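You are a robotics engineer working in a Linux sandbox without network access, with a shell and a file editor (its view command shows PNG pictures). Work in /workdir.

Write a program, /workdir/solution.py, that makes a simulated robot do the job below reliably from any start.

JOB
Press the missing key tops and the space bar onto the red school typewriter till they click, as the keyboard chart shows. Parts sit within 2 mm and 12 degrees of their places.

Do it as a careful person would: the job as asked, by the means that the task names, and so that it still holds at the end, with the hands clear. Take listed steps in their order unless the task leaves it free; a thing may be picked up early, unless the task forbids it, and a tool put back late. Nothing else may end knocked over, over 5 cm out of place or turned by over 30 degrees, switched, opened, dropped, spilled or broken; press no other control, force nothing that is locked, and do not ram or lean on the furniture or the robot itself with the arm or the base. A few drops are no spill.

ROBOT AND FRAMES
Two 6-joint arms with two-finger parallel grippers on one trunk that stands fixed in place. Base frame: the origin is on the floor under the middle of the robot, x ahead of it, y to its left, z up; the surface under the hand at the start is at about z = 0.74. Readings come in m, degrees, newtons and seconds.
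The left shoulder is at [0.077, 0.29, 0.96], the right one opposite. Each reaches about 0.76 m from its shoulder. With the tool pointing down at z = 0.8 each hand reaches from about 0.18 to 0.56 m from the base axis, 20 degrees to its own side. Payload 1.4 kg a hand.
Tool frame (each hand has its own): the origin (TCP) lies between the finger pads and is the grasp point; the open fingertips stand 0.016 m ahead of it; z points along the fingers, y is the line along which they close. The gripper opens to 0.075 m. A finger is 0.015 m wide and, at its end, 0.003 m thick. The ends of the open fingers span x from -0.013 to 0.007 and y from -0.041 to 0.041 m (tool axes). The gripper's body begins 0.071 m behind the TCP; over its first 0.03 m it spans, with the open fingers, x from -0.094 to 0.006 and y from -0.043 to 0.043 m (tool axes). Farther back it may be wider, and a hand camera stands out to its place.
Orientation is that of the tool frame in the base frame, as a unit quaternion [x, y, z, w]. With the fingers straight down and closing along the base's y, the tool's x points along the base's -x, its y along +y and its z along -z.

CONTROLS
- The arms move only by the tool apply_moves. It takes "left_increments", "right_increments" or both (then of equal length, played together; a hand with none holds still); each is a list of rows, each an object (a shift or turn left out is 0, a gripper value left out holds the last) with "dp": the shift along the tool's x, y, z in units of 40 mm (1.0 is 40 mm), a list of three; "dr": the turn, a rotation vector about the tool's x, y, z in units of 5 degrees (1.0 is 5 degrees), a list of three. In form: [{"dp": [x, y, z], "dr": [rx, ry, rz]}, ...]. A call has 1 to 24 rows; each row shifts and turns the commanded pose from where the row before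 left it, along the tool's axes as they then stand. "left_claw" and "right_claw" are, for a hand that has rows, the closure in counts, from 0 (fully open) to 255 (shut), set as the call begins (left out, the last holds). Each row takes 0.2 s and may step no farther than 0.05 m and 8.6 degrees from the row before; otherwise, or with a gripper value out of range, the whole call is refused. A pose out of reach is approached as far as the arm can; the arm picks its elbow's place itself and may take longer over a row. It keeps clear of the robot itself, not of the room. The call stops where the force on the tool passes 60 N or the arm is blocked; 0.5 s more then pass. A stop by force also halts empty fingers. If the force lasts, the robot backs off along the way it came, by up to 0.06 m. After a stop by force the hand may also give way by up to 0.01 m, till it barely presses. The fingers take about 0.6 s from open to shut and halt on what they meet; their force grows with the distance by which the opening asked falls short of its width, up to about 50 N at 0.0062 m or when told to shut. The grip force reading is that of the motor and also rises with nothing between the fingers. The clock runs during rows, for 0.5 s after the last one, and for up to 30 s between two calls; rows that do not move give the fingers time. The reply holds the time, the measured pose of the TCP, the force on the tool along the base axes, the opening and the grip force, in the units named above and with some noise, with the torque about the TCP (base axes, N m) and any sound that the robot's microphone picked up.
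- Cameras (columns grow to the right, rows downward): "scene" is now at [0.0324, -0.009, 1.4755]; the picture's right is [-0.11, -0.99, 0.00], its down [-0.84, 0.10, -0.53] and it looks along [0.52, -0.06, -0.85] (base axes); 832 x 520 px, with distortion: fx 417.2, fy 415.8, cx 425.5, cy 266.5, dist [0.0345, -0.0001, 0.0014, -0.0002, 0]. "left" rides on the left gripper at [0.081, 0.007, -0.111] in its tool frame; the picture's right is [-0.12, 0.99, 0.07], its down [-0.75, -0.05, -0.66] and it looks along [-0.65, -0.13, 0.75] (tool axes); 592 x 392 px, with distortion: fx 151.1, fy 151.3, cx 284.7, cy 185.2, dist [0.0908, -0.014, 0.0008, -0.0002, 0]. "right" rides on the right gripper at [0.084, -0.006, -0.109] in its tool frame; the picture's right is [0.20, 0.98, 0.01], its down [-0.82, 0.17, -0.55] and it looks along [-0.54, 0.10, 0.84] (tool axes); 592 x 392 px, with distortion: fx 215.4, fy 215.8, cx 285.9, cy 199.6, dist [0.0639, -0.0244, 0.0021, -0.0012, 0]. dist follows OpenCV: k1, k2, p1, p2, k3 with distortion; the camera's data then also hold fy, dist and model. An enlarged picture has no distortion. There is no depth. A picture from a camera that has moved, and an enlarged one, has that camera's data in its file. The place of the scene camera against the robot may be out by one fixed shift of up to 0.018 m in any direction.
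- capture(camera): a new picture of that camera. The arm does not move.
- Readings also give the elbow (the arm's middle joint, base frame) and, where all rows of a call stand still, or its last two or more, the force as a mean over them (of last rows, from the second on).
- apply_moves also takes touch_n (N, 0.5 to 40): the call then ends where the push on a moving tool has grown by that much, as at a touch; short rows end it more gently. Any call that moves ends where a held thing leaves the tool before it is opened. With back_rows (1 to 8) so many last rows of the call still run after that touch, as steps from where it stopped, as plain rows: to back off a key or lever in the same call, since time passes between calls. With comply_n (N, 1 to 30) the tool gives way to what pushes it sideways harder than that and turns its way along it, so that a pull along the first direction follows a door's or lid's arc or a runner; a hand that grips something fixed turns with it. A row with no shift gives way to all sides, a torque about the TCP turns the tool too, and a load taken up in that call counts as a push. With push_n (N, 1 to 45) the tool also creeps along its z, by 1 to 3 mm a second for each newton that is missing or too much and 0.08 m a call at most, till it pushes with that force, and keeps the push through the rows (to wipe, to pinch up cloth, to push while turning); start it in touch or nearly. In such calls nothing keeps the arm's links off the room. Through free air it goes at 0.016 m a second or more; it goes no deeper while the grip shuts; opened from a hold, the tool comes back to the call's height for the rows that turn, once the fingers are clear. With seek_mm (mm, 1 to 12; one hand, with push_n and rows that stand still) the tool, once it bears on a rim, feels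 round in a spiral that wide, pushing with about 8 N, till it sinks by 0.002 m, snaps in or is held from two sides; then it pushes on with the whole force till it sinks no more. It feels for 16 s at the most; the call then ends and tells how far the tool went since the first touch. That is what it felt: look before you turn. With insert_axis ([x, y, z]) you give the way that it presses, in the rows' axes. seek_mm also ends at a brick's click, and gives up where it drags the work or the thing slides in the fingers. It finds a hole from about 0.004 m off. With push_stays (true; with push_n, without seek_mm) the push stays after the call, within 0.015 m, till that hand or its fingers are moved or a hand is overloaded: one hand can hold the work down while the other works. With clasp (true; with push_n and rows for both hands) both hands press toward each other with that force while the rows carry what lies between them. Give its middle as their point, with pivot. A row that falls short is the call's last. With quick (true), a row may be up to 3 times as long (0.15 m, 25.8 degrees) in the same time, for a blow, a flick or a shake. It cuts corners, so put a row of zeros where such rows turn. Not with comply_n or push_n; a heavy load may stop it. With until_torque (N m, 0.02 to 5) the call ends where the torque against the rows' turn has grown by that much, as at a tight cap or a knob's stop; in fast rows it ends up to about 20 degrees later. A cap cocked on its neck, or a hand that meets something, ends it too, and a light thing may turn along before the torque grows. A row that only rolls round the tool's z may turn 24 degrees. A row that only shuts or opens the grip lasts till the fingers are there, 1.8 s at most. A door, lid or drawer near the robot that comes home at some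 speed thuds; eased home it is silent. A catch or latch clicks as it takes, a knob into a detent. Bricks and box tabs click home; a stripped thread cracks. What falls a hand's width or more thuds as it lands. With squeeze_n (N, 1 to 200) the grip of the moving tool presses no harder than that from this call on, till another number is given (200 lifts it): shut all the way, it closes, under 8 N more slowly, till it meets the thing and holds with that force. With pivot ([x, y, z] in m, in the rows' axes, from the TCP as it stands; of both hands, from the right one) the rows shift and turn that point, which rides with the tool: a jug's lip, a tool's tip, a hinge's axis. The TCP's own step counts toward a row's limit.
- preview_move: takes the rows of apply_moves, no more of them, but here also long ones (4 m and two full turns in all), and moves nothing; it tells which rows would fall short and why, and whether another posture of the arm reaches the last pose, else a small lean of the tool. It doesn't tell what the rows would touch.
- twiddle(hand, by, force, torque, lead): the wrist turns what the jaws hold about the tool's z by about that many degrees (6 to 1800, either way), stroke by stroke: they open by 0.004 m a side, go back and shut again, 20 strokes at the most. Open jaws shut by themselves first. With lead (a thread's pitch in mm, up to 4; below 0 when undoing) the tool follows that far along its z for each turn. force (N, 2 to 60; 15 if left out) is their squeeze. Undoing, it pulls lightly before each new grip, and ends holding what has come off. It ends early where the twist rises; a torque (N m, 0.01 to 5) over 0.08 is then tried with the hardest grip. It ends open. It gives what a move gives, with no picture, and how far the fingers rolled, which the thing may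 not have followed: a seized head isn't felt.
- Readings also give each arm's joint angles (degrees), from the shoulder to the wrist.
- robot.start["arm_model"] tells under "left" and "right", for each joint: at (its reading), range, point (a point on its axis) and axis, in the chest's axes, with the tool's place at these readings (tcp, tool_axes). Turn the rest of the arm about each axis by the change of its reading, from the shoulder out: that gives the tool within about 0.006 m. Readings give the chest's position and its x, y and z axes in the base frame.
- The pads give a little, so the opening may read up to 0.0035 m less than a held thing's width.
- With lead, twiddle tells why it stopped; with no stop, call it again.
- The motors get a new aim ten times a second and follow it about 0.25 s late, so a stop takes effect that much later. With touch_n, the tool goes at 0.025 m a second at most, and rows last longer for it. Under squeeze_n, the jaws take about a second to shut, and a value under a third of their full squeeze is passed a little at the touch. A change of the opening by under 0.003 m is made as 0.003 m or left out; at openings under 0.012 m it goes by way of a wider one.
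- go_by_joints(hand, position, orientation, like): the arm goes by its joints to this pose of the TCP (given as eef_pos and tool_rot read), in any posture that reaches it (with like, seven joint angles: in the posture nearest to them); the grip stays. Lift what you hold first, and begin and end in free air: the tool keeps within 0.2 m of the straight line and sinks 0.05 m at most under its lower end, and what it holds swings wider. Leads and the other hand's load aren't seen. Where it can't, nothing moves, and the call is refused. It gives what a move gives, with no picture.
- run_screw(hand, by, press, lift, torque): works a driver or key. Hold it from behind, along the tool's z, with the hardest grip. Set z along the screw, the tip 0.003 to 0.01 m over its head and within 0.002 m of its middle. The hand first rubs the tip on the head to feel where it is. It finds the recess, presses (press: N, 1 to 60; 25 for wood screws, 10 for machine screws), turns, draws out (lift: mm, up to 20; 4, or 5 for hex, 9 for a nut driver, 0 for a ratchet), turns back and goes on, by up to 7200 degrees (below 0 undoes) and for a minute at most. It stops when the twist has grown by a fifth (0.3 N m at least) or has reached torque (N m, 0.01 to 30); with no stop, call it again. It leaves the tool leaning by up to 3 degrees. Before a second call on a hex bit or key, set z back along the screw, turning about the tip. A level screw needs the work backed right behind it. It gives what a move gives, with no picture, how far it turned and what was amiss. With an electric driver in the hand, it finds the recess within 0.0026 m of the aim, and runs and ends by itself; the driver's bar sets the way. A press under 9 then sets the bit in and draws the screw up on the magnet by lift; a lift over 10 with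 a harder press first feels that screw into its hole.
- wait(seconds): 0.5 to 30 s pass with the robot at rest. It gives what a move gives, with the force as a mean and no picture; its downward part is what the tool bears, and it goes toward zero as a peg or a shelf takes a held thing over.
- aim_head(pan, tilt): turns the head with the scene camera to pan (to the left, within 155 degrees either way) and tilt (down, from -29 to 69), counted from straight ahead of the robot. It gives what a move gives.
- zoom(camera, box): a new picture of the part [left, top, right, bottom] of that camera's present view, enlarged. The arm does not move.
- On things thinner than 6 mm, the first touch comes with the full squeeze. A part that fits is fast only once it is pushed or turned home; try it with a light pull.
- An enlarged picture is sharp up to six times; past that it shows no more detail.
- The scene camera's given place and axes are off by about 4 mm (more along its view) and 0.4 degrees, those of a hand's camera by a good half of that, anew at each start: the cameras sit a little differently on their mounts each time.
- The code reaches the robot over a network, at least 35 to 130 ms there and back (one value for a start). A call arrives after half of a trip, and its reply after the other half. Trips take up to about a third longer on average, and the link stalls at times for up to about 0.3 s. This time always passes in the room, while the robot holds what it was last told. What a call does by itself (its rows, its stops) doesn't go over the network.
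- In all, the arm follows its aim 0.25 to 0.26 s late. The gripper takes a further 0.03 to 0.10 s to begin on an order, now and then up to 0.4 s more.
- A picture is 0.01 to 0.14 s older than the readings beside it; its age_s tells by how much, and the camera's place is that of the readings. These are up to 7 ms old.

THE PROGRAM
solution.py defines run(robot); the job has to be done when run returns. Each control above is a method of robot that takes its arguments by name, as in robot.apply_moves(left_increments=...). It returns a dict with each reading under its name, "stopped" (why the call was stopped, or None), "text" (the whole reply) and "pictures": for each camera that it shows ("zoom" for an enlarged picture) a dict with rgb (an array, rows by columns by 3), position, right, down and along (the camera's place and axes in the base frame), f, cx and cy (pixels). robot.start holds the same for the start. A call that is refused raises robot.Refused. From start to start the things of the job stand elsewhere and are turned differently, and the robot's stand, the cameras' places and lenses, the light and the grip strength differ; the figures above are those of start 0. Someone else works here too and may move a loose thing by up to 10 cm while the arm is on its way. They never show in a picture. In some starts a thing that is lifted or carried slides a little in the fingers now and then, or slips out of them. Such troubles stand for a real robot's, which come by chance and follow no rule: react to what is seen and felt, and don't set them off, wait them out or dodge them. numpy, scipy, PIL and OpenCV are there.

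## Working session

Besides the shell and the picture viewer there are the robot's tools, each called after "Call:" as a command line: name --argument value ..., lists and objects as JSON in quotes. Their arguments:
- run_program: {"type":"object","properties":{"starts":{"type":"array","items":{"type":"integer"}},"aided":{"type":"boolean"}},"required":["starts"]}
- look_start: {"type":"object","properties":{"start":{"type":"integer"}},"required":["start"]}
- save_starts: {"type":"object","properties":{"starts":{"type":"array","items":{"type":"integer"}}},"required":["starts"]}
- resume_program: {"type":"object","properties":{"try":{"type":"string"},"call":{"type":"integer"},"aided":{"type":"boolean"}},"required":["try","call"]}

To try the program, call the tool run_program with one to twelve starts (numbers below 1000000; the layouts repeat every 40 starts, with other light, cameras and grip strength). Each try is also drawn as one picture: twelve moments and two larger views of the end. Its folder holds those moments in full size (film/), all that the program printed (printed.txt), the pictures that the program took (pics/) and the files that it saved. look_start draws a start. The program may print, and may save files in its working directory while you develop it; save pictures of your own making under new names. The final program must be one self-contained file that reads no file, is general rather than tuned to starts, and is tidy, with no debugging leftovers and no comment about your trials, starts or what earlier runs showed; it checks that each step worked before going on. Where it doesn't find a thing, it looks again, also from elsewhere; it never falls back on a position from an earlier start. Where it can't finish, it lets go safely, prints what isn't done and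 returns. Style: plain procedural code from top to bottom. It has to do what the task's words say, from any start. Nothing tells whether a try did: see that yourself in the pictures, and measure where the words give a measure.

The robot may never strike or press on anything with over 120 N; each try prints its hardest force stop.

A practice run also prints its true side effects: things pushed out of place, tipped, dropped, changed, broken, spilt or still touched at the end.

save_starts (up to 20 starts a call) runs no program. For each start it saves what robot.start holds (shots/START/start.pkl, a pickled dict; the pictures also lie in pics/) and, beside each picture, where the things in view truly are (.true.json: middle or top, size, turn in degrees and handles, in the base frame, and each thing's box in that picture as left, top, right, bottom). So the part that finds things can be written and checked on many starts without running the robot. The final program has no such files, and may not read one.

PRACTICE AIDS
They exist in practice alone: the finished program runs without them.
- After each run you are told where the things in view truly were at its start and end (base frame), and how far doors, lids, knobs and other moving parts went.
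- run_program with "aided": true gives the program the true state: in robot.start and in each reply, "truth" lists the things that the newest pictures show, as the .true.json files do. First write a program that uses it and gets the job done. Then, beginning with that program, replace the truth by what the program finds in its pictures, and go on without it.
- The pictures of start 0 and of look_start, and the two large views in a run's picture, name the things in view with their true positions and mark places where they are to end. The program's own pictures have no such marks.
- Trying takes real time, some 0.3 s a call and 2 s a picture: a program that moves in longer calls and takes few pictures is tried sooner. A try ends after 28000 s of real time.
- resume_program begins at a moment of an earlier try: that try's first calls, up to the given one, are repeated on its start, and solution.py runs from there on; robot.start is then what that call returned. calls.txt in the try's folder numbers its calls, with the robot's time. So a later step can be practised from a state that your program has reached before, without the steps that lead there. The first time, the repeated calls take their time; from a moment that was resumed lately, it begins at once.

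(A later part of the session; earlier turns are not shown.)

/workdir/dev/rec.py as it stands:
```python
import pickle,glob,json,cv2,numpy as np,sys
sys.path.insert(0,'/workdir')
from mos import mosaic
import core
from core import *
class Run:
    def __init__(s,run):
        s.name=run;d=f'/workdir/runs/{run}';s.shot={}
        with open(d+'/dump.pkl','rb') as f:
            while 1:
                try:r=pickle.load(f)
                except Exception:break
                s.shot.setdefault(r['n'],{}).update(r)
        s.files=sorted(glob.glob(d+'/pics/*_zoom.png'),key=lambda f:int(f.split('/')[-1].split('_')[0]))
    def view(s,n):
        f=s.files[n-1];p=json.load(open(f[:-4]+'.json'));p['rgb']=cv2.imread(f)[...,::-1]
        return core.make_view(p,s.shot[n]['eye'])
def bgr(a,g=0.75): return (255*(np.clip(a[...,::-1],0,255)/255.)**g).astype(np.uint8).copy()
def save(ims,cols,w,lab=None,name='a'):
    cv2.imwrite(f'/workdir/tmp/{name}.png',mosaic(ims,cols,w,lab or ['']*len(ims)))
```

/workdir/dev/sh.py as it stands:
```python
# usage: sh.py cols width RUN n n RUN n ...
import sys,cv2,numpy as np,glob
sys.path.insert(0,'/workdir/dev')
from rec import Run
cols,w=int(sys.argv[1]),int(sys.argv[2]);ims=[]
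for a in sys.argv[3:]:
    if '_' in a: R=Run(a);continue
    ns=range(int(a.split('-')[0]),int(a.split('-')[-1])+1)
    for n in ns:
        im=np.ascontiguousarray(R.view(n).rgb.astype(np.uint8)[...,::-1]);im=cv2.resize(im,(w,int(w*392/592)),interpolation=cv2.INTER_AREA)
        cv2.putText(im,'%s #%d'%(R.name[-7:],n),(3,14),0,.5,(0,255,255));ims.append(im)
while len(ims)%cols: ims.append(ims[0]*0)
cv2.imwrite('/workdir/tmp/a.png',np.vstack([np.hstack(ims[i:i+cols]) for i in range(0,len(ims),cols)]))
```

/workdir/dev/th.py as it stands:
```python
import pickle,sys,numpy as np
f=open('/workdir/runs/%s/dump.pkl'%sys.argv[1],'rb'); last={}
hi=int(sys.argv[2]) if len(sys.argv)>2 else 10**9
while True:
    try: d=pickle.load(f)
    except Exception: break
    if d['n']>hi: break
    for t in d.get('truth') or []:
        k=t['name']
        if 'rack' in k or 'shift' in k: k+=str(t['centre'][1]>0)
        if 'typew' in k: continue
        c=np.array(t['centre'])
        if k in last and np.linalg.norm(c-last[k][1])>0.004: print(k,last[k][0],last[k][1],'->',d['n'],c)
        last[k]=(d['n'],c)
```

Call:
run_program --starts '[349,299,360,365,366,367,369,371,372,373,378,382]' --aided true

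```text
start 349: the program ran to its end; ended at 1755 s after 1620 calls; force stops 0; side effects: none; picture: runs/051_start349/film.png
truly, at the start (base frame, m): red school typewriter middle [0.654, -0.085, 0.802], turned -96.0 degrees; space bar middle [0.549, -0.341, 0.752], turned 105.0 degrees; letter a key top middle [0.436, -0.372, 0.751], turned -75.0 degrees; letter s key top middle [0.606, 0.192, 0.751], turned -104.0 degrees; letter d key top middle [0.519, 0.168, 0.751], turned -104.0 degrees; letter f key top middle [0.485, -0.405, 0.751], turned -75.0 degrees; letter g key top middle [0.546, 0.115, 0.751], turned -104.0 degrees; letter h key top middle [0.448, -0.415, 0.751], turned -75.0 degrees; letter j key top middle [0.473, -0.362, 0.751], turned -75.0 degrees; letter k key top middle [0.584, 0.105, 0.751], turned -104.0 degrees; letter l key top middle [0.568, 0.201, 0.751], turned -104.0 degrees; letter z key top middle [0.509, 0.124, 0.751], turned -104.0 degrees; letter x key top middle [0.511, -0.352, 0.751], turned -75.0 degrees; letter c key top middle [0.462, -0.319, 0.751], turned -75.0 degrees; letter v key top middle [0.53, 0.211, 0.751], turned -104.0 degrees; letter b key top middle [0.499, -0.309, 0.751], turned -75.0 degrees
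truly, at the end (base frame, m): red school typewriter middle [0.575, -0.071, 0.802], turned -100.0 degrees; space bar middle [0.459, -0.064, 0.764], turned -100.0 degrees; letter a key top middle [0.509, 0.01, 0.775], turned -101.0 degrees; letter s key top middle [0.506, -0.007, 0.775], turned -100.0 degrees; letter d key top middle [0.503, -0.024, 0.775], turned -102.0 degrees; letter f key top middle [0.5, -0.04, 0.775], turned -100.0 degrees; letter g key top middle [0.497, -0.057, 0.775], turned -99.0 degrees; letter h key top middle [0.494, -0.074, 0.775], turned 80.0 degrees; letter j key top middle [0.491, -0.091, 0.775], turned -100.0 degrees; letter k key top middle [0.488, -0.107, 0.775], turned -100.0 degrees; letter l key top middle [0.484, -0.124, 0.775], turned -101.0 degrees; letter z key top middle [0.491, 0.007, 0.767], turned -100.0 degrees; letter x key top middle [0.488, -0.01, 0.767], turned -99.0 degrees; letter c key top middle [0.484, -0.027, 0.767], turned -101.0 degrees; letter v key top middle [0.481, -0.044, 0.767], turned -100.0 degrees; letter b key top middle [0.478, -0.061, 0.767], turned -103.0 degrees
Not fitted: SHIFT (it slipped from the fingers)

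start 299: the program ran to its end; ended at 1494 s after 1323 calls; force stops 0; side effects: none; picture: runs/051_start299/film.png
truly, at the start (base frame, m): red school typewriter middle [0.685, -0.008, 0.818], turned 69.0 degrees; space bar middle [0.421, -0.38, 0.765], turned 89.0 degrees; letter a key top middle [0.298, -0.378, 0.764], turned -91.0 degrees; letter s key top middle [0.483, 0.231, 0.764], turned -102.0 degrees; letter d key top middle [0.393, 0.202, 0.764], turned -102.0 degrees; letter f key top middle [0.338, -0.425, 0.764], turned -91.0 degrees; letter g key top middle [0.423, 0.148, 0.764], turned -102.0 degrees; letter h key top middle [0.297, -0.424, 0.764], turned -91.0 degrees; letter j key top middle [0.339, -0.378, 0.764], turned -91.0 degrees; letter k key top middle [0.463, 0.139, 0.764], turned -102.0 degrees; letter l key top middle [0.443, 0.239, 0.764], turned -102.0 degrees; letter z key top middle [0.383, 0.156, 0.764], turned -102.0 degrees; letter x key top middle [0.38, -0.379, 0.764], turned -91.0 degrees; letter c key top middle [0.34, -0.332, 0.764], turned -91.0 degrees; letter v key top middle [0.403, 0.248, 0.764], turned -102.0 degrees; letter b key top middle [0.381, -0.332, 0.764], turned -91.0 degrees
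truly, at the end (base frame, m): red school typewriter middle [0.505, -0.061, 0.818], turned -89.0 degrees; space bar middle [0.385, -0.079, 0.778], turned 91.0 degrees; letter a key top middle [0.421, 0.008, 0.79], turned -89.0 degrees; letter s key top middle [0.421, -0.01, 0.79], turned -89.0 degrees; letter d key top middle [0.421, -0.028, 0.79], turned -90.0 degrees; letter f key top middle [0.422, -0.046, 0.79], turned -89.0 degrees; letter g key top middle [0.422, -0.063, 0.79], turned -91.0 degrees; letter h key top middle [0.422, -0.081, 0.79], turned -89.0 degrees; letter j key top middle [0.423, -0.099, 0.79], turned -90.0 degrees; letter k key top middle [0.423, -0.117, 0.79], turned -89.0 degrees; letter l key top middle [0.423, -0.135, 0.79], turned -89.0 degrees; letter z key top middle [0.403, 0.002, 0.781], turned -89.0 degrees; letter x key top middle [0.403, -0.017, 0.781], turned -89.0 degrees; letter c key top middle [0.403, -0.035, 0.781], turned -89.0 degrees; letter v key top middle [0.403, -0.053, 0.781], turned -90.0 degrees; letter b key top middle [0.404, -0.071, 0.781], turned -88.0 degrees

start 360: the program ran to its end; ended at 863 s after 835 calls; force stops 0; side effects: none; picture: runs/051_start360/film.png
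truly, at the start (base frame, m): red school typewriter middle [0.537, -0.037, 0.816], turned -87.0 degrees; space bar middle [0.507, -0.298, 0.762], turned -87.0 degrees; letter a key top middle [0.383, -0.304, 0.761], turned -87.0 degrees; letter s key top middle [0.452, 0.314, 0.761], turned -89.0 degrees; letter d key top middle [0.37, 0.265, 0.761], turned -89.0 degrees; letter f key top middle [0.426, -0.349, 0.761], turned -87.0 degrees; letter g key top middle [0.413, 0.218, 0.761], turned -89.0 degrees; letter h key top middle [0.385, -0.351, 0.761], turned -87.0 degrees; letter j key top middle [0.424, -0.302, 0.761], turned -87.0 degrees; letter k key top middle [0.454, 0.219, 0.761], turned -89.0 degrees; letter l key top middle [0.411, 0.313, 0.761], turned -89.0 degrees; letter z key top middle [0.371, 0.217, 0.761], turned -89.0 degrees; letter x key top middle [0.465, -0.3, 0.761], turned -87.0 degrees; letter c key top middle [0.422, -0.255, 0.761], turned -87.0 degrees; letter v key top middle [0.369, 0.312, 0.761], turned -89.0 degrees; letter b key top middle [0.463, -0.253, 0.761], turned -87.0 degrees
truly, at the end (base frame, m): red school typewriter middle [0.537, -0.037, 0.816], turned -87.0 degrees; space bar middle [0.416, -0.059, 0.775], turned -87.0 degrees; letter a key top middle [0.449, 0.029, 0.787], turned -87.0 degrees; letter s key top middle [0.45, 0.011, 0.787], turned -87.0 degrees; letter d key top middle [0.451, -0.007, 0.787], turned -87.0 degrees; letter f key top middle [0.452, -0.025, 0.787], turned -87.0 degrees; letter g key top middle [0.453, -0.043, 0.787], turned -87.0 degrees; letter h key top middle [0.454, -0.061, 0.787], turned -86.0 degrees; letter j key top middle [0.455, -0.079, 0.787], turned -87.0 degrees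; letter k key top middle [0.456, -0.097, 0.787], turned -87.0 degrees; letter l key top middle [0.457, -0.115, 0.787], turned -88.0 degrees; letter z key top middle [0.431, 0.022, 0.778], turned -86.0 degrees; letter x key top middle [0.432, 0.004, 0.778], turned -87.0 degrees; letter c key top middle [0.433, -0.014, 0.778], turned -85.0 degrees; letter v key top middle [0.434, -0.033, 0.778], turned -86.0 degrees; letter b key top middle [0.435, -0.051, 0.778], turned -86.0 degrees

start 365: the program ran to its end; ended at 842 s after 808 calls; force stops 0; side effects: none; picture: runs/051_start365/film.png
truly, at the start (base frame, m): red school typewriter middle [0.544, -0.013, 0.817], turned -92.0 degrees; space bar middle [0.507, -0.308, 0.765], turned 94.0 degrees; letter a key top middle [0.388, -0.317, 0.765], turned -86.0 degrees; letter s key top middle [0.456, 0.327, 0.765], turned -85.0 degrees; letter d key top middle [0.381, 0.274, 0.765], turned -85.0 degrees; letter f key top middle [0.431, -0.359, 0.765], turned -86.0 degrees; letter g key top middle [0.425, 0.232, 0.765], turned -85.0 degrees; letter h key top middle [0.392, -0.362, 0.765], turned -86.0 degrees; letter j key top middle [0.428, -0.314, 0.765], turned -86.0 degrees; letter k key top middle [0.465, 0.236, 0.765], turned -85.0 degrees; letter l key top middle [0.417, 0.323, 0.765], turned -85.0 degrees; letter z key top middle [0.386, 0.229, 0.765], turned -85.0 degrees; letter x key top middle [0.467, -0.311, 0.765], turned -86.0 degrees; letter c key top middle [0.424, -0.269, 0.765], turned -86.0 degrees; letter v key top middle [0.377, 0.319, 0.765], turned -85.0 degrees; letter b key top middle [0.464, -0.265, 0.765], turned -86.0 degrees
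truly, at the end (base frame, m): red school typewriter middle [0.544, -0.013, 0.817], turned -92.0 degrees; space bar middle [0.426, -0.025, 0.778], turned 88.0 degrees; letter a key top middle [0.465, 0.057, 0.789], turned -92.0 degrees; letter s key top middle [0.464, 0.04, 0.789], turned -92.0 degrees; letter d key top middle [0.464, 0.023, 0.789], turned -92.0 degrees; letter f key top middle [0.463, 0.006, 0.789], turned -91.0 degrees; letter g key top middle [0.463, -0.012, 0.789], turned -92.0 degrees; letter h key top middle [0.462, -0.029, 0.789], turned -92.0 degrees; letter j key top middle [0.462, -0.046, 0.789], turned -92.0 degrees; letter k key top middle [0.462, -0.064, 0.789], turned -92.0 degrees; letter l key top middle [0.461, -0.081, 0.789], turned -92.0 degrees; letter z key top middle [0.447, 0.052, 0.781], turned -92.0 degrees; letter x key top middle [0.446, 0.034, 0.781], turned -92.0 degrees; letter c key top middle [0.446, 0.017, 0.781], turned -92.0 degrees; letter v key top middle [0.445, -0.001, 0.781], turned -90.0 degrees; letter b key top middle [0.445, -0.018, 0.781], turned -91.0 degrees

start 366: the program ran to its end; ended at 838 s after 765 calls; force stops 0; side effects: none; picture: runs/051_start366/film.png
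truly, at the start (base frame, m): red school typewriter middle [0.498, 0.033, 0.815], turned -75.0 degrees; space bar middle [0.423, -0.291, 0.762], turned -94.0 degrees; letter a key top middle [0.302, -0.282, 0.762], turned -94.0 degrees; letter s key top middle [0.424, 0.347, 0.762], turned -98.0 degrees; letter d key top middle [0.337, 0.313, 0.762], turned -98.0 degrees; letter f key top middle [0.339, -0.331, 0.762], turned -94.0 degrees; letter g key top middle [0.37, 0.262, 0.762], turned -98.0 degrees; letter h key top middle [0.299, -0.328, 0.762], turned -94.0 degrees; letter j key top middle [0.343, -0.285, 0.762], turned -94.0 degrees; letter k key top middle [0.41, 0.256, 0.762], turned -98.0 degrees; letter l key top middle [0.384, 0.353, 0.762], turned -98.0 degrees; letter z key top middle [0.33, 0.268, 0.762], turned -98.0 degrees; letter x key top middle [0.383, -0.288, 0.762], turned -94.0 degrees; letter c key top middle [0.346, -0.239, 0.762], turned -94.0 degrees; letter v key top middle [0.344, 0.359, 0.762], turned -98.0 degrees; letter b key top middle [0.386, -0.242, 0.762], turned -94.0 degrees
truly, at the end (base frame, m): red school typewriter middle [0.498, 0.034, 0.815], turned -75.0 degrees; space bar middle [0.387, -0.011, 0.775], turned -75.0 degrees; letter a key top middle [0.401, 0.08, 0.787], turned -75.0 degrees; letter s key top middle [0.405, 0.063, 0.787], turned -76.0 degrees; letter d key top middle [0.41, 0.046, 0.787], turned -76.0 degrees; letter f key top middle [0.414, 0.029, 0.787], turned -75.0 degrees; letter g key top middle [0.419, 0.012, 0.787], turned -75.0 degrees; letter h key top middle [0.423, -0.005, 0.787], turned -75.0 degrees; letter j key top middle [0.428, -0.022, 0.787], turned -75.0 degrees; letter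 k key top middle [0.432, -0.039, 0.787], turned -75.0 degrees; letter l key top middle [0.437, -0.056, 0.787], turned -75.0 degrees; letter z key top middle [0.385, 0.07, 0.778], turned -74.0 degrees; letter x key top middle [0.39, 0.052, 0.778], turned -75.0 degrees; letter c key top middle [0.394, 0.035, 0.778], turned -75.0 degrees; letter v key top middle [0.399, 0.018, 0.778], turned -76.0 degrees; letter b key top middle [0.403, 0.0, 0.778], turned -75.0 degrees

start 367: the program ran to its end; ended at 792 s after 776 calls; force stops 0; side effects: none; picture: runs/051_start367/film.png
truly, at the start (base frame, m): red school typewriter middle [0.483, 0.031, 0.809], turned -105.0 degrees; space bar middle [0.437, -0.269, 0.756], turned -94.0 degrees; letter a key top middle [0.316, -0.261, 0.756], turned -94.0 degrees; letter s key top middle [0.421, 0.335, 0.756], turned -95.0 degrees; letter d key top middle [0.336, 0.295, 0.756], turned -95.0 degrees; letter f key top middle [0.353, -0.31, 0.756], turned -94.0 degrees; letter g key top middle [0.373, 0.245, 0.756], turned -95.0 degrees; letter h key top middle [0.313, -0.308, 0.756], turned -94.0 degrees; letter j key top middle [0.356, -0.264, 0.756], turned -94.0 degrees; letter k key top middle [0.413, 0.242, 0.756], turned -95.0 degrees; letter l key top middle [0.381, 0.338, 0.756], turned -95.0 degrees; letter z key top middle [0.332, 0.249, 0.756], turned -95.0 degrees; letter x key top middle [0.397, -0.267, 0.756], turned -94.0 degrees; letter c key top middle [0.359, -0.218, 0.756], turned -94.0 degrees; letter v key top middle [0.34, 0.342, 0.756], turned -95.0 degrees; letter b key top middle [0.4, -0.22, 0.756], turned -94.0 degrees
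truly, at the end (base frame, m): red school typewriter middle [0.483, 0.031, 0.809], turned -105.0 degrees; space bar middle [0.363, 0.046, 0.77], turned -105.0 degrees; letter a key top middle [0.421, 0.12, 0.781], turned -102.0 degrees; letter s key top middle [0.416, 0.102, 0.781], turned -105.0 degrees; letter d key top middle [0.412, 0.085, 0.781], turned -104.0 degrees; letter f key top middle [0.407, 0.068, 0.781], turned -105.0 degrees; letter g key top middle [0.403, 0.051, 0.781], turned -105.0 degrees; letter h key top middle [0.398, 0.034, 0.781], turned -104.0 degrees; letter j key top middle [0.394, 0.017, 0.781], turned -104.0 degrees; letter k key top middle [0.389, 0.0, 0.781], turned -105.0 degrees; letter l key top middle [0.385, -0.018, 0.781], turned -105.0 degrees; letter z key top middle [0.402, 0.118, 0.772], turned -105.0 degrees; letter x key top middle [0.397, 0.101, 0.772], turned -104.0 degrees; letter c key top middle [0.393, 0.083, 0.772], turned -105.0 degrees; letter v key top middle [0.388, 0.066, 0.772], turned -105.0 degrees; letter b key top middle [0.383, 0.049, 0.772], turned -105.0 degrees

start 369: the program ran to its end; ended at 913 s after 850 calls; force stops 0; side effects: none; picture: runs/051_start369/film.png
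truly, at the start (base frame, m): red school typewriter middle [0.564, -0.089, 0.811], turned -94.0 degrees; space bar middle [0.503, -0.36, 0.757], turned 102.0 degrees; letter a key top middle [0.381, -0.386, 0.756], turned -78.0 degrees; letter s key top middle [0.479, 0.247, 0.756], turned -79.0 degrees; letter d key top middle [0.407, 0.184, 0.756], turned -79.0 degrees; letter f key top middle [0.432, -0.424, 0.756], turned -78.0 degrees; letter g key top middle [0.457, 0.146, 0.756], turned -79.0 degrees; letter h key top middle [0.391, -0.433, 0.756], turned -78.0 degrees; letter j key top middle [0.422, -0.378, 0.756], turned -78.0 degrees; letter k key top middle [0.497, 0.154, 0.756], turned -79.0 degrees; letter l key top middle [0.438, 0.239, 0.756], turned -79.0 degrees; letter z key top middle [0.416, 0.137, 0.756], turned -79.0 degrees; letter x key top middle [0.463, -0.369, 0.756], turned -78.0 degrees; letter c key top middle [0.412, -0.331, 0.756], turned -78.0 degrees; letter v key top middle [0.397, 0.231, 0.756], turned -79.0 degrees; letter b key top middle [0.453, -0.323, 0.756], turned -78.0 degrees
truly, at the end (base frame, m): red school typewriter middle [0.564, -0.089, 0.811], turned -94.0 degrees; space bar middle [0.44, -0.095, 0.77], turned -94.0 degrees; letter a key top middle [0.484, -0.011, 0.782], turned -94.0 degrees; letter s key top middle [0.483, -0.029, 0.782], turned -95.0 degrees; letter d key top middle [0.482, -0.047, 0.782], turned -94.0 degrees; letter f key top middle [0.48, -0.065, 0.782], turned -95.0 degrees; letter g key top middle [0.479, -0.083, 0.782], turned -95.0 degrees; letter h key top middle [0.478, -0.101, 0.782], turned -94.0 degrees; letter j key top middle [0.476, -0.119, 0.782], turned -94.0 degrees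; letter k key top middle [0.475, -0.137, 0.782], turned -94.0 degrees; letter l key top middle [0.474, -0.155, 0.782], turned -94.0 degrees; letter z key top middle [0.466, -0.016, 0.773], turned -94.0 degrees; letter x key top middle [0.464, -0.034, 0.773], turned -96.0 degrees; letter c key top middle [0.463, -0.052, 0.773], turned -94.0 degrees; letter v key top middle [0.461, -0.071, 0.773], turned -94.0 degrees; letter b key top middle [0.46, -0.089, 0.773], turned -94.0 degrees

start 371: the program ran to its end; ended at 919 s after 822 calls; force stops 0; side effects: none; picture: runs/051_start371/film.png
truly, at the start (base frame, m): red school typewriter middle [0.507, -0.041, 0.807], turned -115.0 degrees; space bar middle [0.441, -0.335, 0.756], turned 79.0 degrees; letter a key top middle [0.326, -0.313, 0.756], turned -101.0 degrees; letter s key top middle [0.457, 0.258, 0.756], turned -107.0 degrees; letter d key top middle [0.369, 0.239, 0.756], turned -107.0 degrees; letter f key top middle [0.356, -0.364, 0.756], turned -101.0 degrees; letter g key top middle [0.394, 0.185, 0.756], turned -107.0 degrees; letter h key top middle [0.317, -0.357, 0.756], turned -101.0 degrees; letter j key top middle [0.364, -0.32, 0.756], turned -101.0 degrees; letter k key top middle [0.431, 0.173, 0.756], turned -107.0 degrees; letter l key top middle [0.42, 0.27, 0.756], turned -107.0 degrees; letter z key top middle [0.356, 0.196, 0.756], turned -107.0 degrees; letter x key top middle [0.402, -0.328, 0.756], turned -101.0 degrees; letter c key top middle [0.372, -0.277, 0.756], turned -101.0 degrees; letter v key top middle [0.383, 0.282, 0.756], turned -107.0 degrees; letter b key top middle [0.411, -0.284, 0.756], turned -101.0 degrees
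truly, at the end (base frame, m): red school typewriter middle [0.507, -0.041, 0.807], turned -115.0 degrees; space bar middle [0.396, -0.005, 0.769], turned 65.0 degrees; letter a key top middle [0.463, 0.054, 0.78], turned -114.0 degrees; letter s key top middle [0.456, 0.039, 0.78], turned -114.0 degrees; letter d key top middle [0.449, 0.023, 0.78], turned -114.0 degrees; letter f key top middle [0.442, 0.008, 0.78], turned -115.0 degrees; letter g key top middle [0.435, -0.008, 0.78], turned -116.0 degrees; letter h key top middle [0.427, -0.023, 0.78], turned -114.0 degrees; letter j key top middle [0.42, -0.039, 0.78], turned -115.0 degrees; letter k key top middle [0.413, -0.054, 0.78], turned -115.0 degrees; letter l key top middle [0.406, -0.069, 0.78], turned -114.0 degrees; letter z key top middle [0.445, 0.056, 0.772], turned -115.0 degrees; letter x key top middle [0.438, 0.041, 0.772], turned -115.0 degrees; letter c key top middle [0.43, 0.025, 0.772], turned -115.0 degrees; letter v key top middle [0.423, 0.009, 0.772], turned -116.0 degrees; letter b key top middle [0.416, -0.007, 0.772], turned -115.0 degrees

start 372: the program ran to its end; ended at 876 s after 813 calls; force stops 0; side effects: none; picture: runs/051_start372/film.png
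truly, at the start (base frame, m): red school typewriter middle [0.601, 0.027, 0.823], turned -82.0 degrees; space bar middle [0.573, -0.285, 0.769], turned 65.0 degrees; letter a key top middle [0.46, -0.233, 0.768], turned -115.0 degrees; letter s key top middle [0.527, 0.388, 0.768], turned -75.0 degrees; letter d key top middle [0.459, 0.321, 0.768], turned -75.0 degrees; letter f key top middle [0.478, -0.294, 0.768], turned -115.0 degrees; letter g key top middle [0.511, 0.286, 0.768], turned -75.0 degrees; letter h key top middle [0.441, -0.276, 0.768], turned -115.0 degrees; letter j key top middle [0.498, -0.251, 0.768], turned -115.0 degrees; letter k key top middle [0.551, 0.296, 0.768], turned -75.0 degrees; letter l key top middle [0.487, 0.377, 0.768], turned -75.0 degrees; letter z key top middle [0.471, 0.275, 0.768], turned -75.0 degrees; letter x key top middle [0.536, -0.268, 0.768], turned -115.0 degrees; letter c key top middle [0.518, -0.207, 0.768], turned -115.0 degrees; letter v key top middle [0.447, 0.367, 0.768], turned -75.0 degrees; letter b key top middle [0.555, -0.225, 0.768], turned -115.0 degrees
truly, at the end (base frame, m): red school typewriter middle [0.601, 0.027, 0.823], turned -82.0 degrees; space bar middle [0.481, -0.005, 0.782], turned 98.0 degrees; letter a key top middle [0.507, 0.086, 0.794], turned -82.0 degrees; letter s key top middle [0.51, 0.068, 0.794], turned -81.0 degrees; letter d key top middle [0.512, 0.05, 0.794], turned -83.0 degrees; letter f key top middle [0.514, 0.033, 0.794], turned -84.0 degrees; letter g key top middle [0.517, 0.015, 0.794], turned -82.0 degrees; letter h key top middle [0.519, -0.003, 0.794], turned -82.0 degrees; letter j key top middle [0.522, -0.021, 0.794], turned -82.0 degrees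; letter k key top middle [0.524, -0.039, 0.794], turned -83.0 degrees; letter l key top middle [0.527, -0.057, 0.794], turned -83.0 degrees; letter z key top middle [0.49, 0.078, 0.785], turned -82.0 degrees; letter x key top middle [0.492, 0.059, 0.785], turned -81.0 degrees; letter c key top middle [0.495, 0.041, 0.785], turned -82.0 degrees; letter v key top middle [0.497, 0.023, 0.785], turned -82.0 degrees; letter b key top middle [0.499, 0.005, 0.785], turned -82.0 degrees

start 373: the program ran to its end; ended at 925 s after 842 calls; force stops 0; side effects: none; picture: runs/051_start373/film.png
truly, at the start (base frame, m): red school typewriter middle [0.552, -0.025, 0.821], turned -106.0 degrees; space bar middle [0.562, -0.331, 0.768], turned -78.0 degrees; letter a key top middle [0.442, -0.357, 0.768], turned -78.0 degrees; letter s key top middle [0.465, 0.307, 0.768], turned -83.0 degrees; letter d key top middle [0.39, 0.251, 0.768], turned -83.0 degrees; letter f key top middle [0.492, -0.394, 0.768], turned -78.0 degrees; letter g key top middle [0.436, 0.209, 0.768], turned -83.0 degrees; letter h key top middle [0.452, -0.402, 0.768], turned -78.0 degrees; letter j key top middle [0.482, -0.348, 0.768], turned -78.0 degrees; letter k key top middle [0.476, 0.214, 0.768], turned -83.0 degrees; letter l key top middle [0.425, 0.302, 0.768], turned -83.0 degrees; letter z key top middle [0.395, 0.204, 0.768], turned -83.0 degrees; letter x key top middle [0.522, -0.34, 0.768], turned -78.0 degrees; letter c key top middle [0.472, -0.302, 0.768], turned -78.0 degrees; letter v key top middle [0.384, 0.297, 0.768], turned -83.0 degrees; letter b key top middle [0.512, -0.294, 0.768], turned -78.0 degrees
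truly, at the end (base frame, m): red school typewriter middle [0.552, -0.025, 0.821], turned -106.0 degrees; space bar middle [0.432, -0.008, 0.781], turned -106.0 degrees; letter a key top middle [0.491, 0.065, 0.793], turned -106.0 degrees; letter s key top middle [0.486, 0.048, 0.793], turned -107.0 degrees; letter d key top middle [0.481, 0.031, 0.793], turned -106.0 degrees; letter f key top middle [0.477, 0.014, 0.793], turned -105.0 degrees; letter g key top middle [0.472, -0.004, 0.793], turned -106.0 degrees; letter h key top middle [0.467, -0.021, 0.793], turned -106.0 degrees; letter j key top middle [0.463, -0.038, 0.793], turned -106.0 degrees; letter k key top middle [0.458, -0.055, 0.793], turned -106.0 degrees; letter l key top middle [0.453, -0.072, 0.793], turned -106.0 degrees; letter z key top middle [0.472, 0.064, 0.784], turned -106.0 degrees; letter x key top middle [0.467, 0.046, 0.784], turned -106.0 degrees; letter c key top middle [0.462, 0.029, 0.784], turned -106.0 degrees; letter v key top middle [0.457, 0.012, 0.784], turned -106.0 degrees; letter b key top middle [0.452, -0.006, 0.784], turned -106.0 degrees

start 378: the program ran to its end; ended at 874 s after 865 calls; force stops 0; side effects: none; picture: runs/051_start378/film.png
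truly, at the start (base frame, m): red school typewriter middle [0.559, -0.072, 0.816], turned -86.0 degrees; space bar middle [0.556, -0.366, 0.761], turned 88.0 degrees; letter a key top middle [0.431, -0.361, 0.761], turned -92.0 degrees; letter s key top middle [0.469, 0.241, 0.761], turned -82.0 degrees; letter d key top middle [0.392, 0.182, 0.761], turned -82.0 degrees; letter f key top middle [0.471, -0.411, 0.761], turned -92.0 degrees; letter g key top middle [0.44, 0.14, 0.761], turned -82.0 degrees; letter h key top middle [0.429, -0.409, 0.761], turned -92.0 degrees; letter j key top middle [0.473, -0.363, 0.761], turned -92.0 degrees; letter k key top middle [0.482, 0.146, 0.761], turned -82.0 degrees; letter l key top middle [0.427, 0.235, 0.761], turned -82.0 degrees; letter z key top middle [0.399, 0.135, 0.761], turned -82.0 degrees; letter x key top middle [0.514, -0.365, 0.761], turned -92.0 degrees; letter v key top middle [0.386, 0.23, 0.761], turned -82.0 degrees; letter b key top middle [0.516, -0.317, 0.761], turned -92.0 degrees; letter n key top middle [0.475, 0.193, 0.761], turned -82.0 degrees
truly, at the end (base frame, m): red school typewriter middle [0.559, -0.073, 0.816], turned -86.0 degrees; space bar middle [0.437, -0.097, 0.775], turned 94.0 degrees; letter a key top middle [0.469, -0.007, 0.786], turned -87.0 degrees; letter s key top middle [0.47, -0.025, 0.786], turned -86.0 degrees; letter d key top middle [0.471, -0.043, 0.786], turned -85.0 degrees; letter f key top middle [0.473, -0.061, 0.786], turned -84.0 degrees; letter g key top middle [0.474, -0.079, 0.786], turned -86.0 degrees; letter h key top middle [0.475, -0.098, 0.786], turned -86.0 degrees; letter j key top middle [0.476, -0.116, 0.786], turned -86.0 degrees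; letter k key top middle [0.478, -0.134, 0.786], turned -87.0 degrees; letter l key top middle [0.479, -0.152, 0.786], turned -86.0 degrees; letter z key top middle [0.451, -0.014, 0.778], turned -86.0 degrees; letter x key top middle [0.452, -0.033, 0.778], turned -86.0 degrees; letter c key top middle [0.453, -0.051, 0.778], turned -86.0 degrees; letter v key top middle [0.454, -0.07, 0.778], turned -85.0 degrees; letter b key top middle [0.456, -0.088, 0.778], turned -86.0 degrees

start 382: the program ran to its end; ended at 841 s after 826 calls; force stops 0; side effects: none; picture: runs/051_start382/film.png
truly, at the start (base frame, m): red school typewriter middle [0.529, 0.037, 0.81], turned -106.0 degrees; space bar middle [0.49, -0.232, 0.757], turned -90.0 degrees; letter a key top middle [0.369, -0.232, 0.757], turned -90.0 degrees; letter s key top middle [0.414, 0.382, 0.757], turned -77.0 degrees; letter d key top middle [0.346, 0.318, 0.757], turned -77.0 degrees; letter f key top middle [0.409, -0.278, 0.757], turned -90.0 degrees; letter g key top middle [0.396, 0.282, 0.757], turned -77.0 degrees; letter h key top middle [0.368, -0.278, 0.757], turned -90.0 degrees; letter j key top middle [0.409, -0.232, 0.757], turned -90.0 degrees; letter k key top middle [0.436, 0.291, 0.757], turned -77.0 degrees; letter l key top middle [0.375, 0.372, 0.757], turned -77.0 degrees; letter z key top middle [0.357, 0.273, 0.757], turned -77.0 degrees; letter x key top middle [0.45, -0.232, 0.757], turned -90.0 degrees; letter c key top middle [0.409, -0.186, 0.757], turned -90.0 degrees; letter v key top middle [0.335, 0.363, 0.757], turned -77.0 degrees; letter b key top middle [0.45, -0.186, 0.757], turned -90.0 degrees
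truly, at the end (base frame, m): red school typewriter middle [0.529, 0.037, 0.81], turned -106.0 degrees; space bar middle [0.41, 0.056, 0.77], turned -106.0 degrees; letter a key top middle [0.469, 0.127, 0.782], turned -108.0 degrees; letter s key top middle [0.464, 0.11, 0.782], turned -106.0 degrees; letter d key top middle [0.459, 0.093, 0.782], turned -106.0 degrees; letter f key top middle [0.454, 0.076, 0.782], turned -105.0 degrees; letter g key top middle [0.449, 0.059, 0.782], turned -106.0 degrees; letter h key top middle [0.444, 0.042, 0.782], turned -106.0 degrees; letter j key top middle [0.439, 0.025, 0.782], turned -106.0 degrees; letter k key top middle [0.435, 0.008, 0.782], turned -109.0 degrees; letter l key top middle [0.43, -0.009, 0.782], turned -105.0 degrees; letter z key top middle [0.45, 0.126, 0.773], turned -106.0 degrees; letter x key top middle [0.445, 0.109, 0.773], turned -105.0 degrees; letter c key top middle [0.44, 0.092, 0.773], turned -106.0 degrees; letter v key top middle [0.435, 0.074, 0.773], turned -106.0 degrees; letter b key top middle [0.43, 0.057, 0.773], turned -106.0 degrees
```

```bash
cd /workdir; python3 dev/sm.py '051_*' | cut -c1-220; grep -n -E "STROKES|slid|RACK|PART|SETBACK|FETCH|seek|heard" runs/051_start349/log.txt | grep -v snap | cut -c1-170 | head -90
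```

```text
== 051_start299 0.9901 drags 11 sp' SH M' N B V C X Z SH L K J H' G F D S A' | 40x1 8x18
  802.1 PART M r q90 l5 #281-297 0:4.2 0:4.2 0:2.8  i0.96/0.05
== 051_start349 0.9382 drags 2 sp' SH M N B V C X Z SH L K J H G F D S A | 40x1 45x1 8x16
  232.1 PRESS SHIFT r q0 l24 #87-89  it is no longer in its place i0.0/0.0 i0.0/0.0 i0.0/0.0
  239.5 FETCH SHIFT [ 45 #98-111 0.56 0.53 it fell and could not be picked up
  272.8 FETCH SHIFT [ 47 #120-132 0.54 0.52 it fell and could not be picked up
  303.0 FETCH SHIFT [ 47 #141-153 0.54 0.52 it fell and could not be picked up
  339.2 FETCH SHIFT [ 47 #162-176 0.55 0.53 it slipped from the fingers
  379.2 FETCH SHIFT [ 44 #185-199 0.56 0.53 it slipped from the fingers
  414.9 FETCH SHIFT [ 44 #208-220 0.56 0.53 it fell and could not be picked up
  838.1 PART C r q0 l28 #425-427  it is no longer in its place i0.0/0.0 i0.0/0.0 i0.0/0.0
  1274.0 PART H r q0 l28 #615-617  it is no longer in its place i0.0/0.0 i0.0/0.0 i0.0/0.0
== 051_start360 1.0027 drags 0 sp' SH M N B V C X Z SH L K J H G F D S A' | 20x2 8x17
== 051_start365 0.9604 drags 0 sp' SH M N B V C X Z SH L K J H G F D S A | 20x1 40x1 8x17
== 051_start366 0.9384 drags 0 sp' SH M' M' N B V C X Z SH L K J H' G F D S A' | 20x2 30x1 8x16
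  128.4 PART M r q90 l10 #56-77 0:2.9  lost from sight lost from sight i0.94/0.13
== 051_start367 0.9833 drags 0 sp' SH M' N B V C X Z SH L K J H' G F D S A' | 20x1 8x18
  50.2 PART space bar r q90 l10 #28-44 0:2.7 0:2.6 0:2.6 0:2.5 1.5:1.6 
  102.5 PART SHIFT r q0 l28 #48-66 0:6.1 0:6.0 0:5.4 0:5.2 1.5:3.0  i0.96/-0.24
== 051_start369 0.9851 drags 0 sp' SH M N B V C X Z SH L L K J H G F D S A | 20x12 40x1 8x6
== 051_start371 0.9114 drags 0 sp' SH M N B V C X Z SH L K J H' G F D S A' | 20x12 30x3 40x2 45x1 8x1
== 051_start372 0.9743 drags 0 sp' SH M N B V C X Z SH L K J H G F D S A | 45x1 8x18
== 051_start373 0.9595 drags 0 sp' SH M N B V C X Z SH L K J H G F D S A' | 8x19
== 051_start378 0.9994 drags 0 sp' SH M N B V C X Z SH L L K J H G F D S A' | -x1 20x1 8x17
== 051_start382 0.9792 drags 0 sp' SH M N B V C X Z SH L K J H G F D S A' | -x1 8x18
  778.1 PART A r q90 l35 #352-372 0:4.5 0:4.3 0:4.3 0:4.2 1.5:3.0  i0.79/0.19
45:  52.2 STROKES [658.08 -81.91 741.85] -93.34 [('right', 5, 0)] 103.72 23.24
60: 104.8  slid [557.38 -69.82 740.44] -92.35 #48 (24, 24, 0, 0, 0.09) [-2.8, 4.2, -1.6] ([0.554, -0.08, 0.802], -96.0)
61: 104.8 STROKES [557.38 -69.82 740.44] -92.35 [('right', 2, -2)] 85.1 32.69
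74: 150.7  slid [578.46 -61.41 740.62] -96.77 #59 (24, 24, 0, 0, 0.09) [-5.3, 0.5, -0.5] ([0.575, -0.071, 0.802], -100.0)
75: 150.7 STROKES [578.46 -61.41 740.62] -96.77 [] 35.15 35.38
76: 150.7 PART space bar right 35.0 -90.0 10.0 [   8.  -124.6] 35.45
99: 202.9 PART SHIFT right 35.0 0.0 28.0 [ 111.05 -106.2 ] 36.53
121: 237.2 SETBACK it is no longer in its place
122: 239.5 FETCH SHIFT [ 458.57 -161.26  775.81]
123: 245.8  seek #98 0.56 [116.59 -90.88  34.66] [ 478.42 -163.97  772.42]
126: 255.0  seek #107 0.53 [116.09 -90.88  36.66] [ 472.87 -166.88  772.89]
129: 270.6 SETBACK it fell and could not be picked up
130: 272.8 FETCH SHIFT [ 473.82 -166.43  769.75]
131: 280.6  seek #120 0.54 [116.66 -91.29  34.92] [ 477.44 -165.65  772.39]
134: 289.8  seek #129 0.52 [115.66 -90.29  35.42] [ 473.13 -166.29  771.73]
139: 300.8 SETBACK it fell and could not be picked up
140: 303.0 FETCH SHIFT [ 474.11 -165.82  768.67]
141: 312.7  seek #141 0.54 [115.87 -90.12  32.19] [ 479.17 -164.48  770.13]
144: 322.5  seek #150 0.52 [116.37 -90.62  36.19] [ 472.52 -166.97  771.81]
147: 337.0 SETBACK it fell and could not be picked up
148: 339.2 FETCH SHIFT [ 473.51 -166.55  768.83]
149: 347.1  seek #162 0.55 [116.88 -91.13  35.67] [ 477.96 -165.08  773.85]
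152: 356.0  seek #171 0.53 [116.88 -91.63  37.17] [ 471.71 -167.54  772.75]
155: 377.0 SETBACK it slipped from the fingers
156: 379.2 FETCH SHIFT [ 448.5 -157.1  802.7]
157: 386.4  seek #185 0.56 [116.47 -91.12  34.34] [ 477.52 -162.53  772.21]
160: 395.7  seek #194 0.53 [116.47 -91.12  36.34] [ 472.27 -166.42  772.77]
165: 412.7 SETBACK it slipped from the fingers
166: 414.9 FETCH SHIFT [ 446.6 -157.7  799.5]
167: 422.7  seek #208 0.56 [116.79 -91.16  35.18] [ 477.14 -162.79  772.58]
170: 432.0  seek #217 0.53 [116.29 -90.66  35.18] [ 472.69 -166.55  771.88]
173: 445.6 SETBACK it fell and could not be picked up
174: 447.8 FETCH SHIFT [ 473.74 -166.11  768.87]
175: 455.7  seek #229 0.55 [116.61 -90.79  35.02] [ 478.3  -164.61  773.08]
178: 464.6  seek #238 0.53 [116.61 -91.79  38.52] [ 472.01 -166.79  774.83]
183: 482.2 SETBACK it slipped from the fingers
184: 484.4 FETCH SHIFT [ 449.9 -156.4  803.2]
185: 491.3  seek #252 0.57 [117.12 -91.62  36.78] [ 476.73 -162.41  774.12]
188: 500.7  seek #261 0.53 [116.62 -91.62  36.78] [ 470.89 -166.32  772.59]
192: 521.5 SETBACK it slipped from the fingers
193: 523.7 FETCH SHIFT [ 445.8 -156.8  802.3]
194: 530.8  seek #275 0.55 [116.56 -91.26  35.55] [ 476.52 -162.28  773.57]
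197: 540.0  seek #284 0.54 [116.56 -90.76  35.05] [ 471.95 -166.52  771.67]
200: 551.0 SETBACK it fell and could not be picked up
201: 553.2 FETCH SHIFT [ 472.99 -166.04  768.5 ]
202: 563.4  seek #296 0.55 [116.8  -90.76  34.22] [ 476.91 -164.42  770.78]
205: 572.5  seek #305 0.53 [116.3  -90.76  35.22] [ 472.06 -165.71  771.48]
208: 584.1 SETBACK it fell and could not be picked up
209: 586.3 FETCH SHIFT [ 473.12 -165.26  768.4 ]
210: 597.7  seek #317 0.55 [116.63 -90.83  34.04] [ 477.19 -164.38  770.83]
213: 606.6  seek #326 0.53 [116.13 -91.33  37.04] [ 471.84 -165.58  773.14]
218: 627.9 SETBACK it slipped from the fingers
219: 630.1 FETCH SHIFT [ 449.4 -155.6  799.2]
220: 637.8  seek #340 0.57 [116.66 -91.16  33.83] [ 476.79 -162.5   771.16]
223: 647.2  seek #349 0.53 [116.66 -91.16  36.83] [ 471.36 -165.83  773.5 ]
227: 662.3 SETBACK it slipped from the fingers
228: 664.5 PART M right 35.0 0.0 28.0 [  36.95 -105.05] 58.55
250: 697.8 PART N left 17.67 0.0 40.0 [  18.46 -105.05] 59.25
252: 706.3 PART N left 30.5 0.0 40.0 [  18.46 -105.05] 59.47
277: 750.7 PART B right 35.0 0.0 28.0 [  -0.03 -105.05] 60.38
305: 792.8 PART V left 35.0 0.0 28.0 [ -18.52 -105.05] 61.3
332: 838.1 PART C right 35.0 0.0 28.0 [ -37.01 -105.05] 62.29
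337: 849.0 SETBACK it is no longer in its place
338: 851.3 FETCH C [ 465.44 -327.13  758.47]
339: 858.9  seek #436 0.32 [-30.55   2.06  -3.87] [ 478.01 -334.99  753.89] ([0.469, -0.335, 0.748], -60.0, 90)
341: 867.2  seek #445 0.39 [-30.55   2.06  -2.37] [ 473.51 -336.64  754.7 ] ([0.469, -0.335, 0.748], -60.0, 90)
354: 977.9 PART C right 35.0 0.0 28.0 [ -37.01 -105.05] 68.33
377:1012.4 PART X right 35.0 0.0 28.0 [ -55.5  -105.05] 69.21
404:1054.5 PART Z left 35.0 0.0 28.0 [ -73.99 -105.05] 70.26
431:1100.1 PART SHIFT left 35.0 0.0 28.0 [ -94.1 -106.2] 71.4
461:1143.8 PART L left 35.0 0.0 40.0 [ 65.   -86.35] 72.61
484:1185.9 PART K left 24.24 0.0 36.0 [ 46.87 -86.35] 73.66
510:1238.0 PART J right 35.0 0.0 28.0 [ 28.74 -86.35] 74.96
534:1274.0 PART H right 35.0 0.0 28.0 [ 10.61 -86.35] 76.01
539:1281.2 SETBACK it is no longer in its place
540:1283.5 FETCH H [ 450.5  -427.72  758.63]
542:1291.8  seek #626 0.47 [ 32.72 -41.65  -3.54] [ 452.49 -409.29  755.6 ] ([0.446, -0.403, 0.748], -70.0, 90)
545:1300.6  seek #635 0.52 [ 32.22 -42.15  -3.04] [ 447.7  -407.52  754.98] ([0.446, -0.403, 0.748], -70.0, 90)
554:1380.5 PART H right 35.0 0.0 28.0 [ 10.61 -86.35] 81.39
584:1432.2 PART G left 33.34 0.0 28.0 [ -7.52 -86.35] 82.73
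610:1484.4 PART F right 35.0 0.0 28.0 [-25.65 -86.35] 83.96
615:1491.8 SETBACK it is no longer in its place
616:1494.1 FETCH F [ 488.58 -416.5   758.96]
618:1502.2  seek #714 0.47 [22.7  -4.96 -5.9 ] [ 483.44 -391.65  752.96] ([0.477, -0.385, 0.748], -85.0, 90)
621:1510.9  seek #723 0.53 [23.2  -4.46 -3.4 ] [ 479.79 -388.1   753.03] ([0.477, -0.385, 0.748], -85.0, 90)
629:1577.5 PART F right 35.0 0.0 28.0 [-25.65 -86.35] 88.23
655:1616.7 PART D left 35.0 0.0 28.0 [-43.78 -86.35] 89.54
681:1660.5 PART S left 35.0 0.0 28.0 [-61.91 -86.35] 90.78
706:1697.9 PART A right 35.0 0.0 28.0 [-80.04 -86.35] 91.8
```

```bash
cd /workdir; sed -n 99,129p runs/051_start349/log.txt | cut -c1-200; python3 dev/th.py 051_start349 110 | cut -c1-200 | head -20; python3 dev/sh.py 4 400 051_start349 77-89 107 110 111
```

```text
 202.9 PART SHIFT right 35.0 0.0 28.0 [ 111.05 -106.2 ] 36.53
 206.2  approach 35 #74 (7, 8, 61, 61, 0.08) [4.7, -0.5, 3.5]
 206.2  inspect #74 0.95 [-0.09 -0.29  0.  ] -0.22
 208.0  align 9 [-0.74  1.46  0.63] [ 0.18 -0.01 -0.12] #75 (7, 8, 57, 58, 0.07) [-0.7, -1.5, 0.1] m1 a0
 209.6  align 0 [-0.11  0.49 -0.75] [-0.24 -0.08  0.32] #76 (8, 8, 49, 50, 0.07) [0.6, -0.8, 0.0] m1 a0
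 211.1  align 0 [0.1  0.42 1.46] [-0.18 -0.11  0.3 ] #77 (8, 8, 50, 51, 0.07) [0.1, 0.0, -0.0] m1 a1
 212.7  align 0 [-0.19 -0.41 -0.65] [ 0.26 -0.01 -0.25] #78 (8, 8, 50, 52, 0.07) [-0.1, -0.3, -0.2] m1 a2
 214.7  gripped 15.6 15.67 10.2 [ 4.31 -0.28 13.63] [-0.48  0.71 -0.12] #79 (3, 4, 54, 55, 0.08) [1.8, 0.9, -0.4]
 219.5  approach 45 #80 (18, 18, 0, 0, 0.2) [2.9, -2.4, 5.3]
 219.5  held #81 15.6 9.0 0.62 [0.45 5.18 0.  ]
 221.6  align 16 [0.02 0.91 0.69] [-0.33 -0.45 -0.19] #82 (16, 16, 0, 0, 0.22) [-0.0, -1.4, 0.1] m1 a0
 223.2  align 8.5 [-0.07  0.78  0.26] [-0.14 -0.02 -0.22] #83 (15, 15, 0, 0, 0.23) [0.3, -0.7, -0.1] m1 a0
 224.8  align 8.5 [ 0.39  0.09 -0.28] [-0.1  -0.1   0.06] #84 (15, 15, 0, 0, 0.24) [-0.2, 0.5, 0.1] m1 a1
 224.8  held #85 15.6 9.6 0.63 [ 0.54 -0.02  0.  ]
 226.6  lower 0 [ 0.41 -0.56  2.46] [0.2  0.2  0.11] [-1.6, -1.9, 2.4] #86 (14, 14, 0, 0, 0.25) [-0.6, -0.6, -0.5]
 228.1  released [-2.5, -0.8, 4.1] 19.6
 229.9  lifted 19.8
 232.1 PRESS SHIFT right 35.0 0.0 24.0 [ 111.05 -106.2 ] 37.34
 233.4  approach 22 #87 (19, 19, 0, 0, 0.19) [0.2, 1.5, -0.2]
 233.4  inspect #87 0.0 [0. 0. 0.] 0.0
 235.0  inspect #88 0.0 [0. 0. 0.] 0.0
 237.2  inspect #89 0.0 [0. 0. 0.] 0.0
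 237.2 SETBACK it is no longer in its place
 239.5 FETCH SHIFT [ 458.57 -161.26  775.81]
 245.8  seek #98 0.56 [116.59 -90.88  34.66] [ 478.42 -163.97  772.42]
 255.0   LOST #105 (1, 1, 0, 0, 22.66) None
 255.0   LOST #106 (1, 1, 40, 40, 1.76) None
 255.0  seek #107 0.53 [116.09 -90.88  36.66] [ 472.87 -166.88  772.89]
 266.3  blocked at 4 [-6.5, 2.3, 24.5]
 268.9  pinched #111 0.0 [-3.66  5.38 13.58] [-4.1, 2.3, 24.5]
 270.6 SETBACK it fell and could not be picked up
space bar 64 [ 0.549 -0.341  0.752] -> 65 [ 0.461 -0.066  0.811]
space bar 65 [ 0.461 -0.066  0.811] -> 66 [ 0.459 -0.063  0.78 ]
space bar 67 [ 0.459 -0.065  0.781] -> 68 [ 0.46  -0.066  0.772]
space bar 68 [ 0.46  -0.066  0.772] -> 69 [ 0.459 -0.066  0.766]
letter f key top 78 [ 0.485 -0.405  0.751] -> 79 [ 0.477 -0.384  0.748]
letter h key top 78 [ 0.448 -0.415  0.751] -> 79 [ 0.446 -0.403  0.748]
letter c key top 78 [ 0.462 -0.319  0.751] -> 79 [ 0.469 -0.335  0.748]
```

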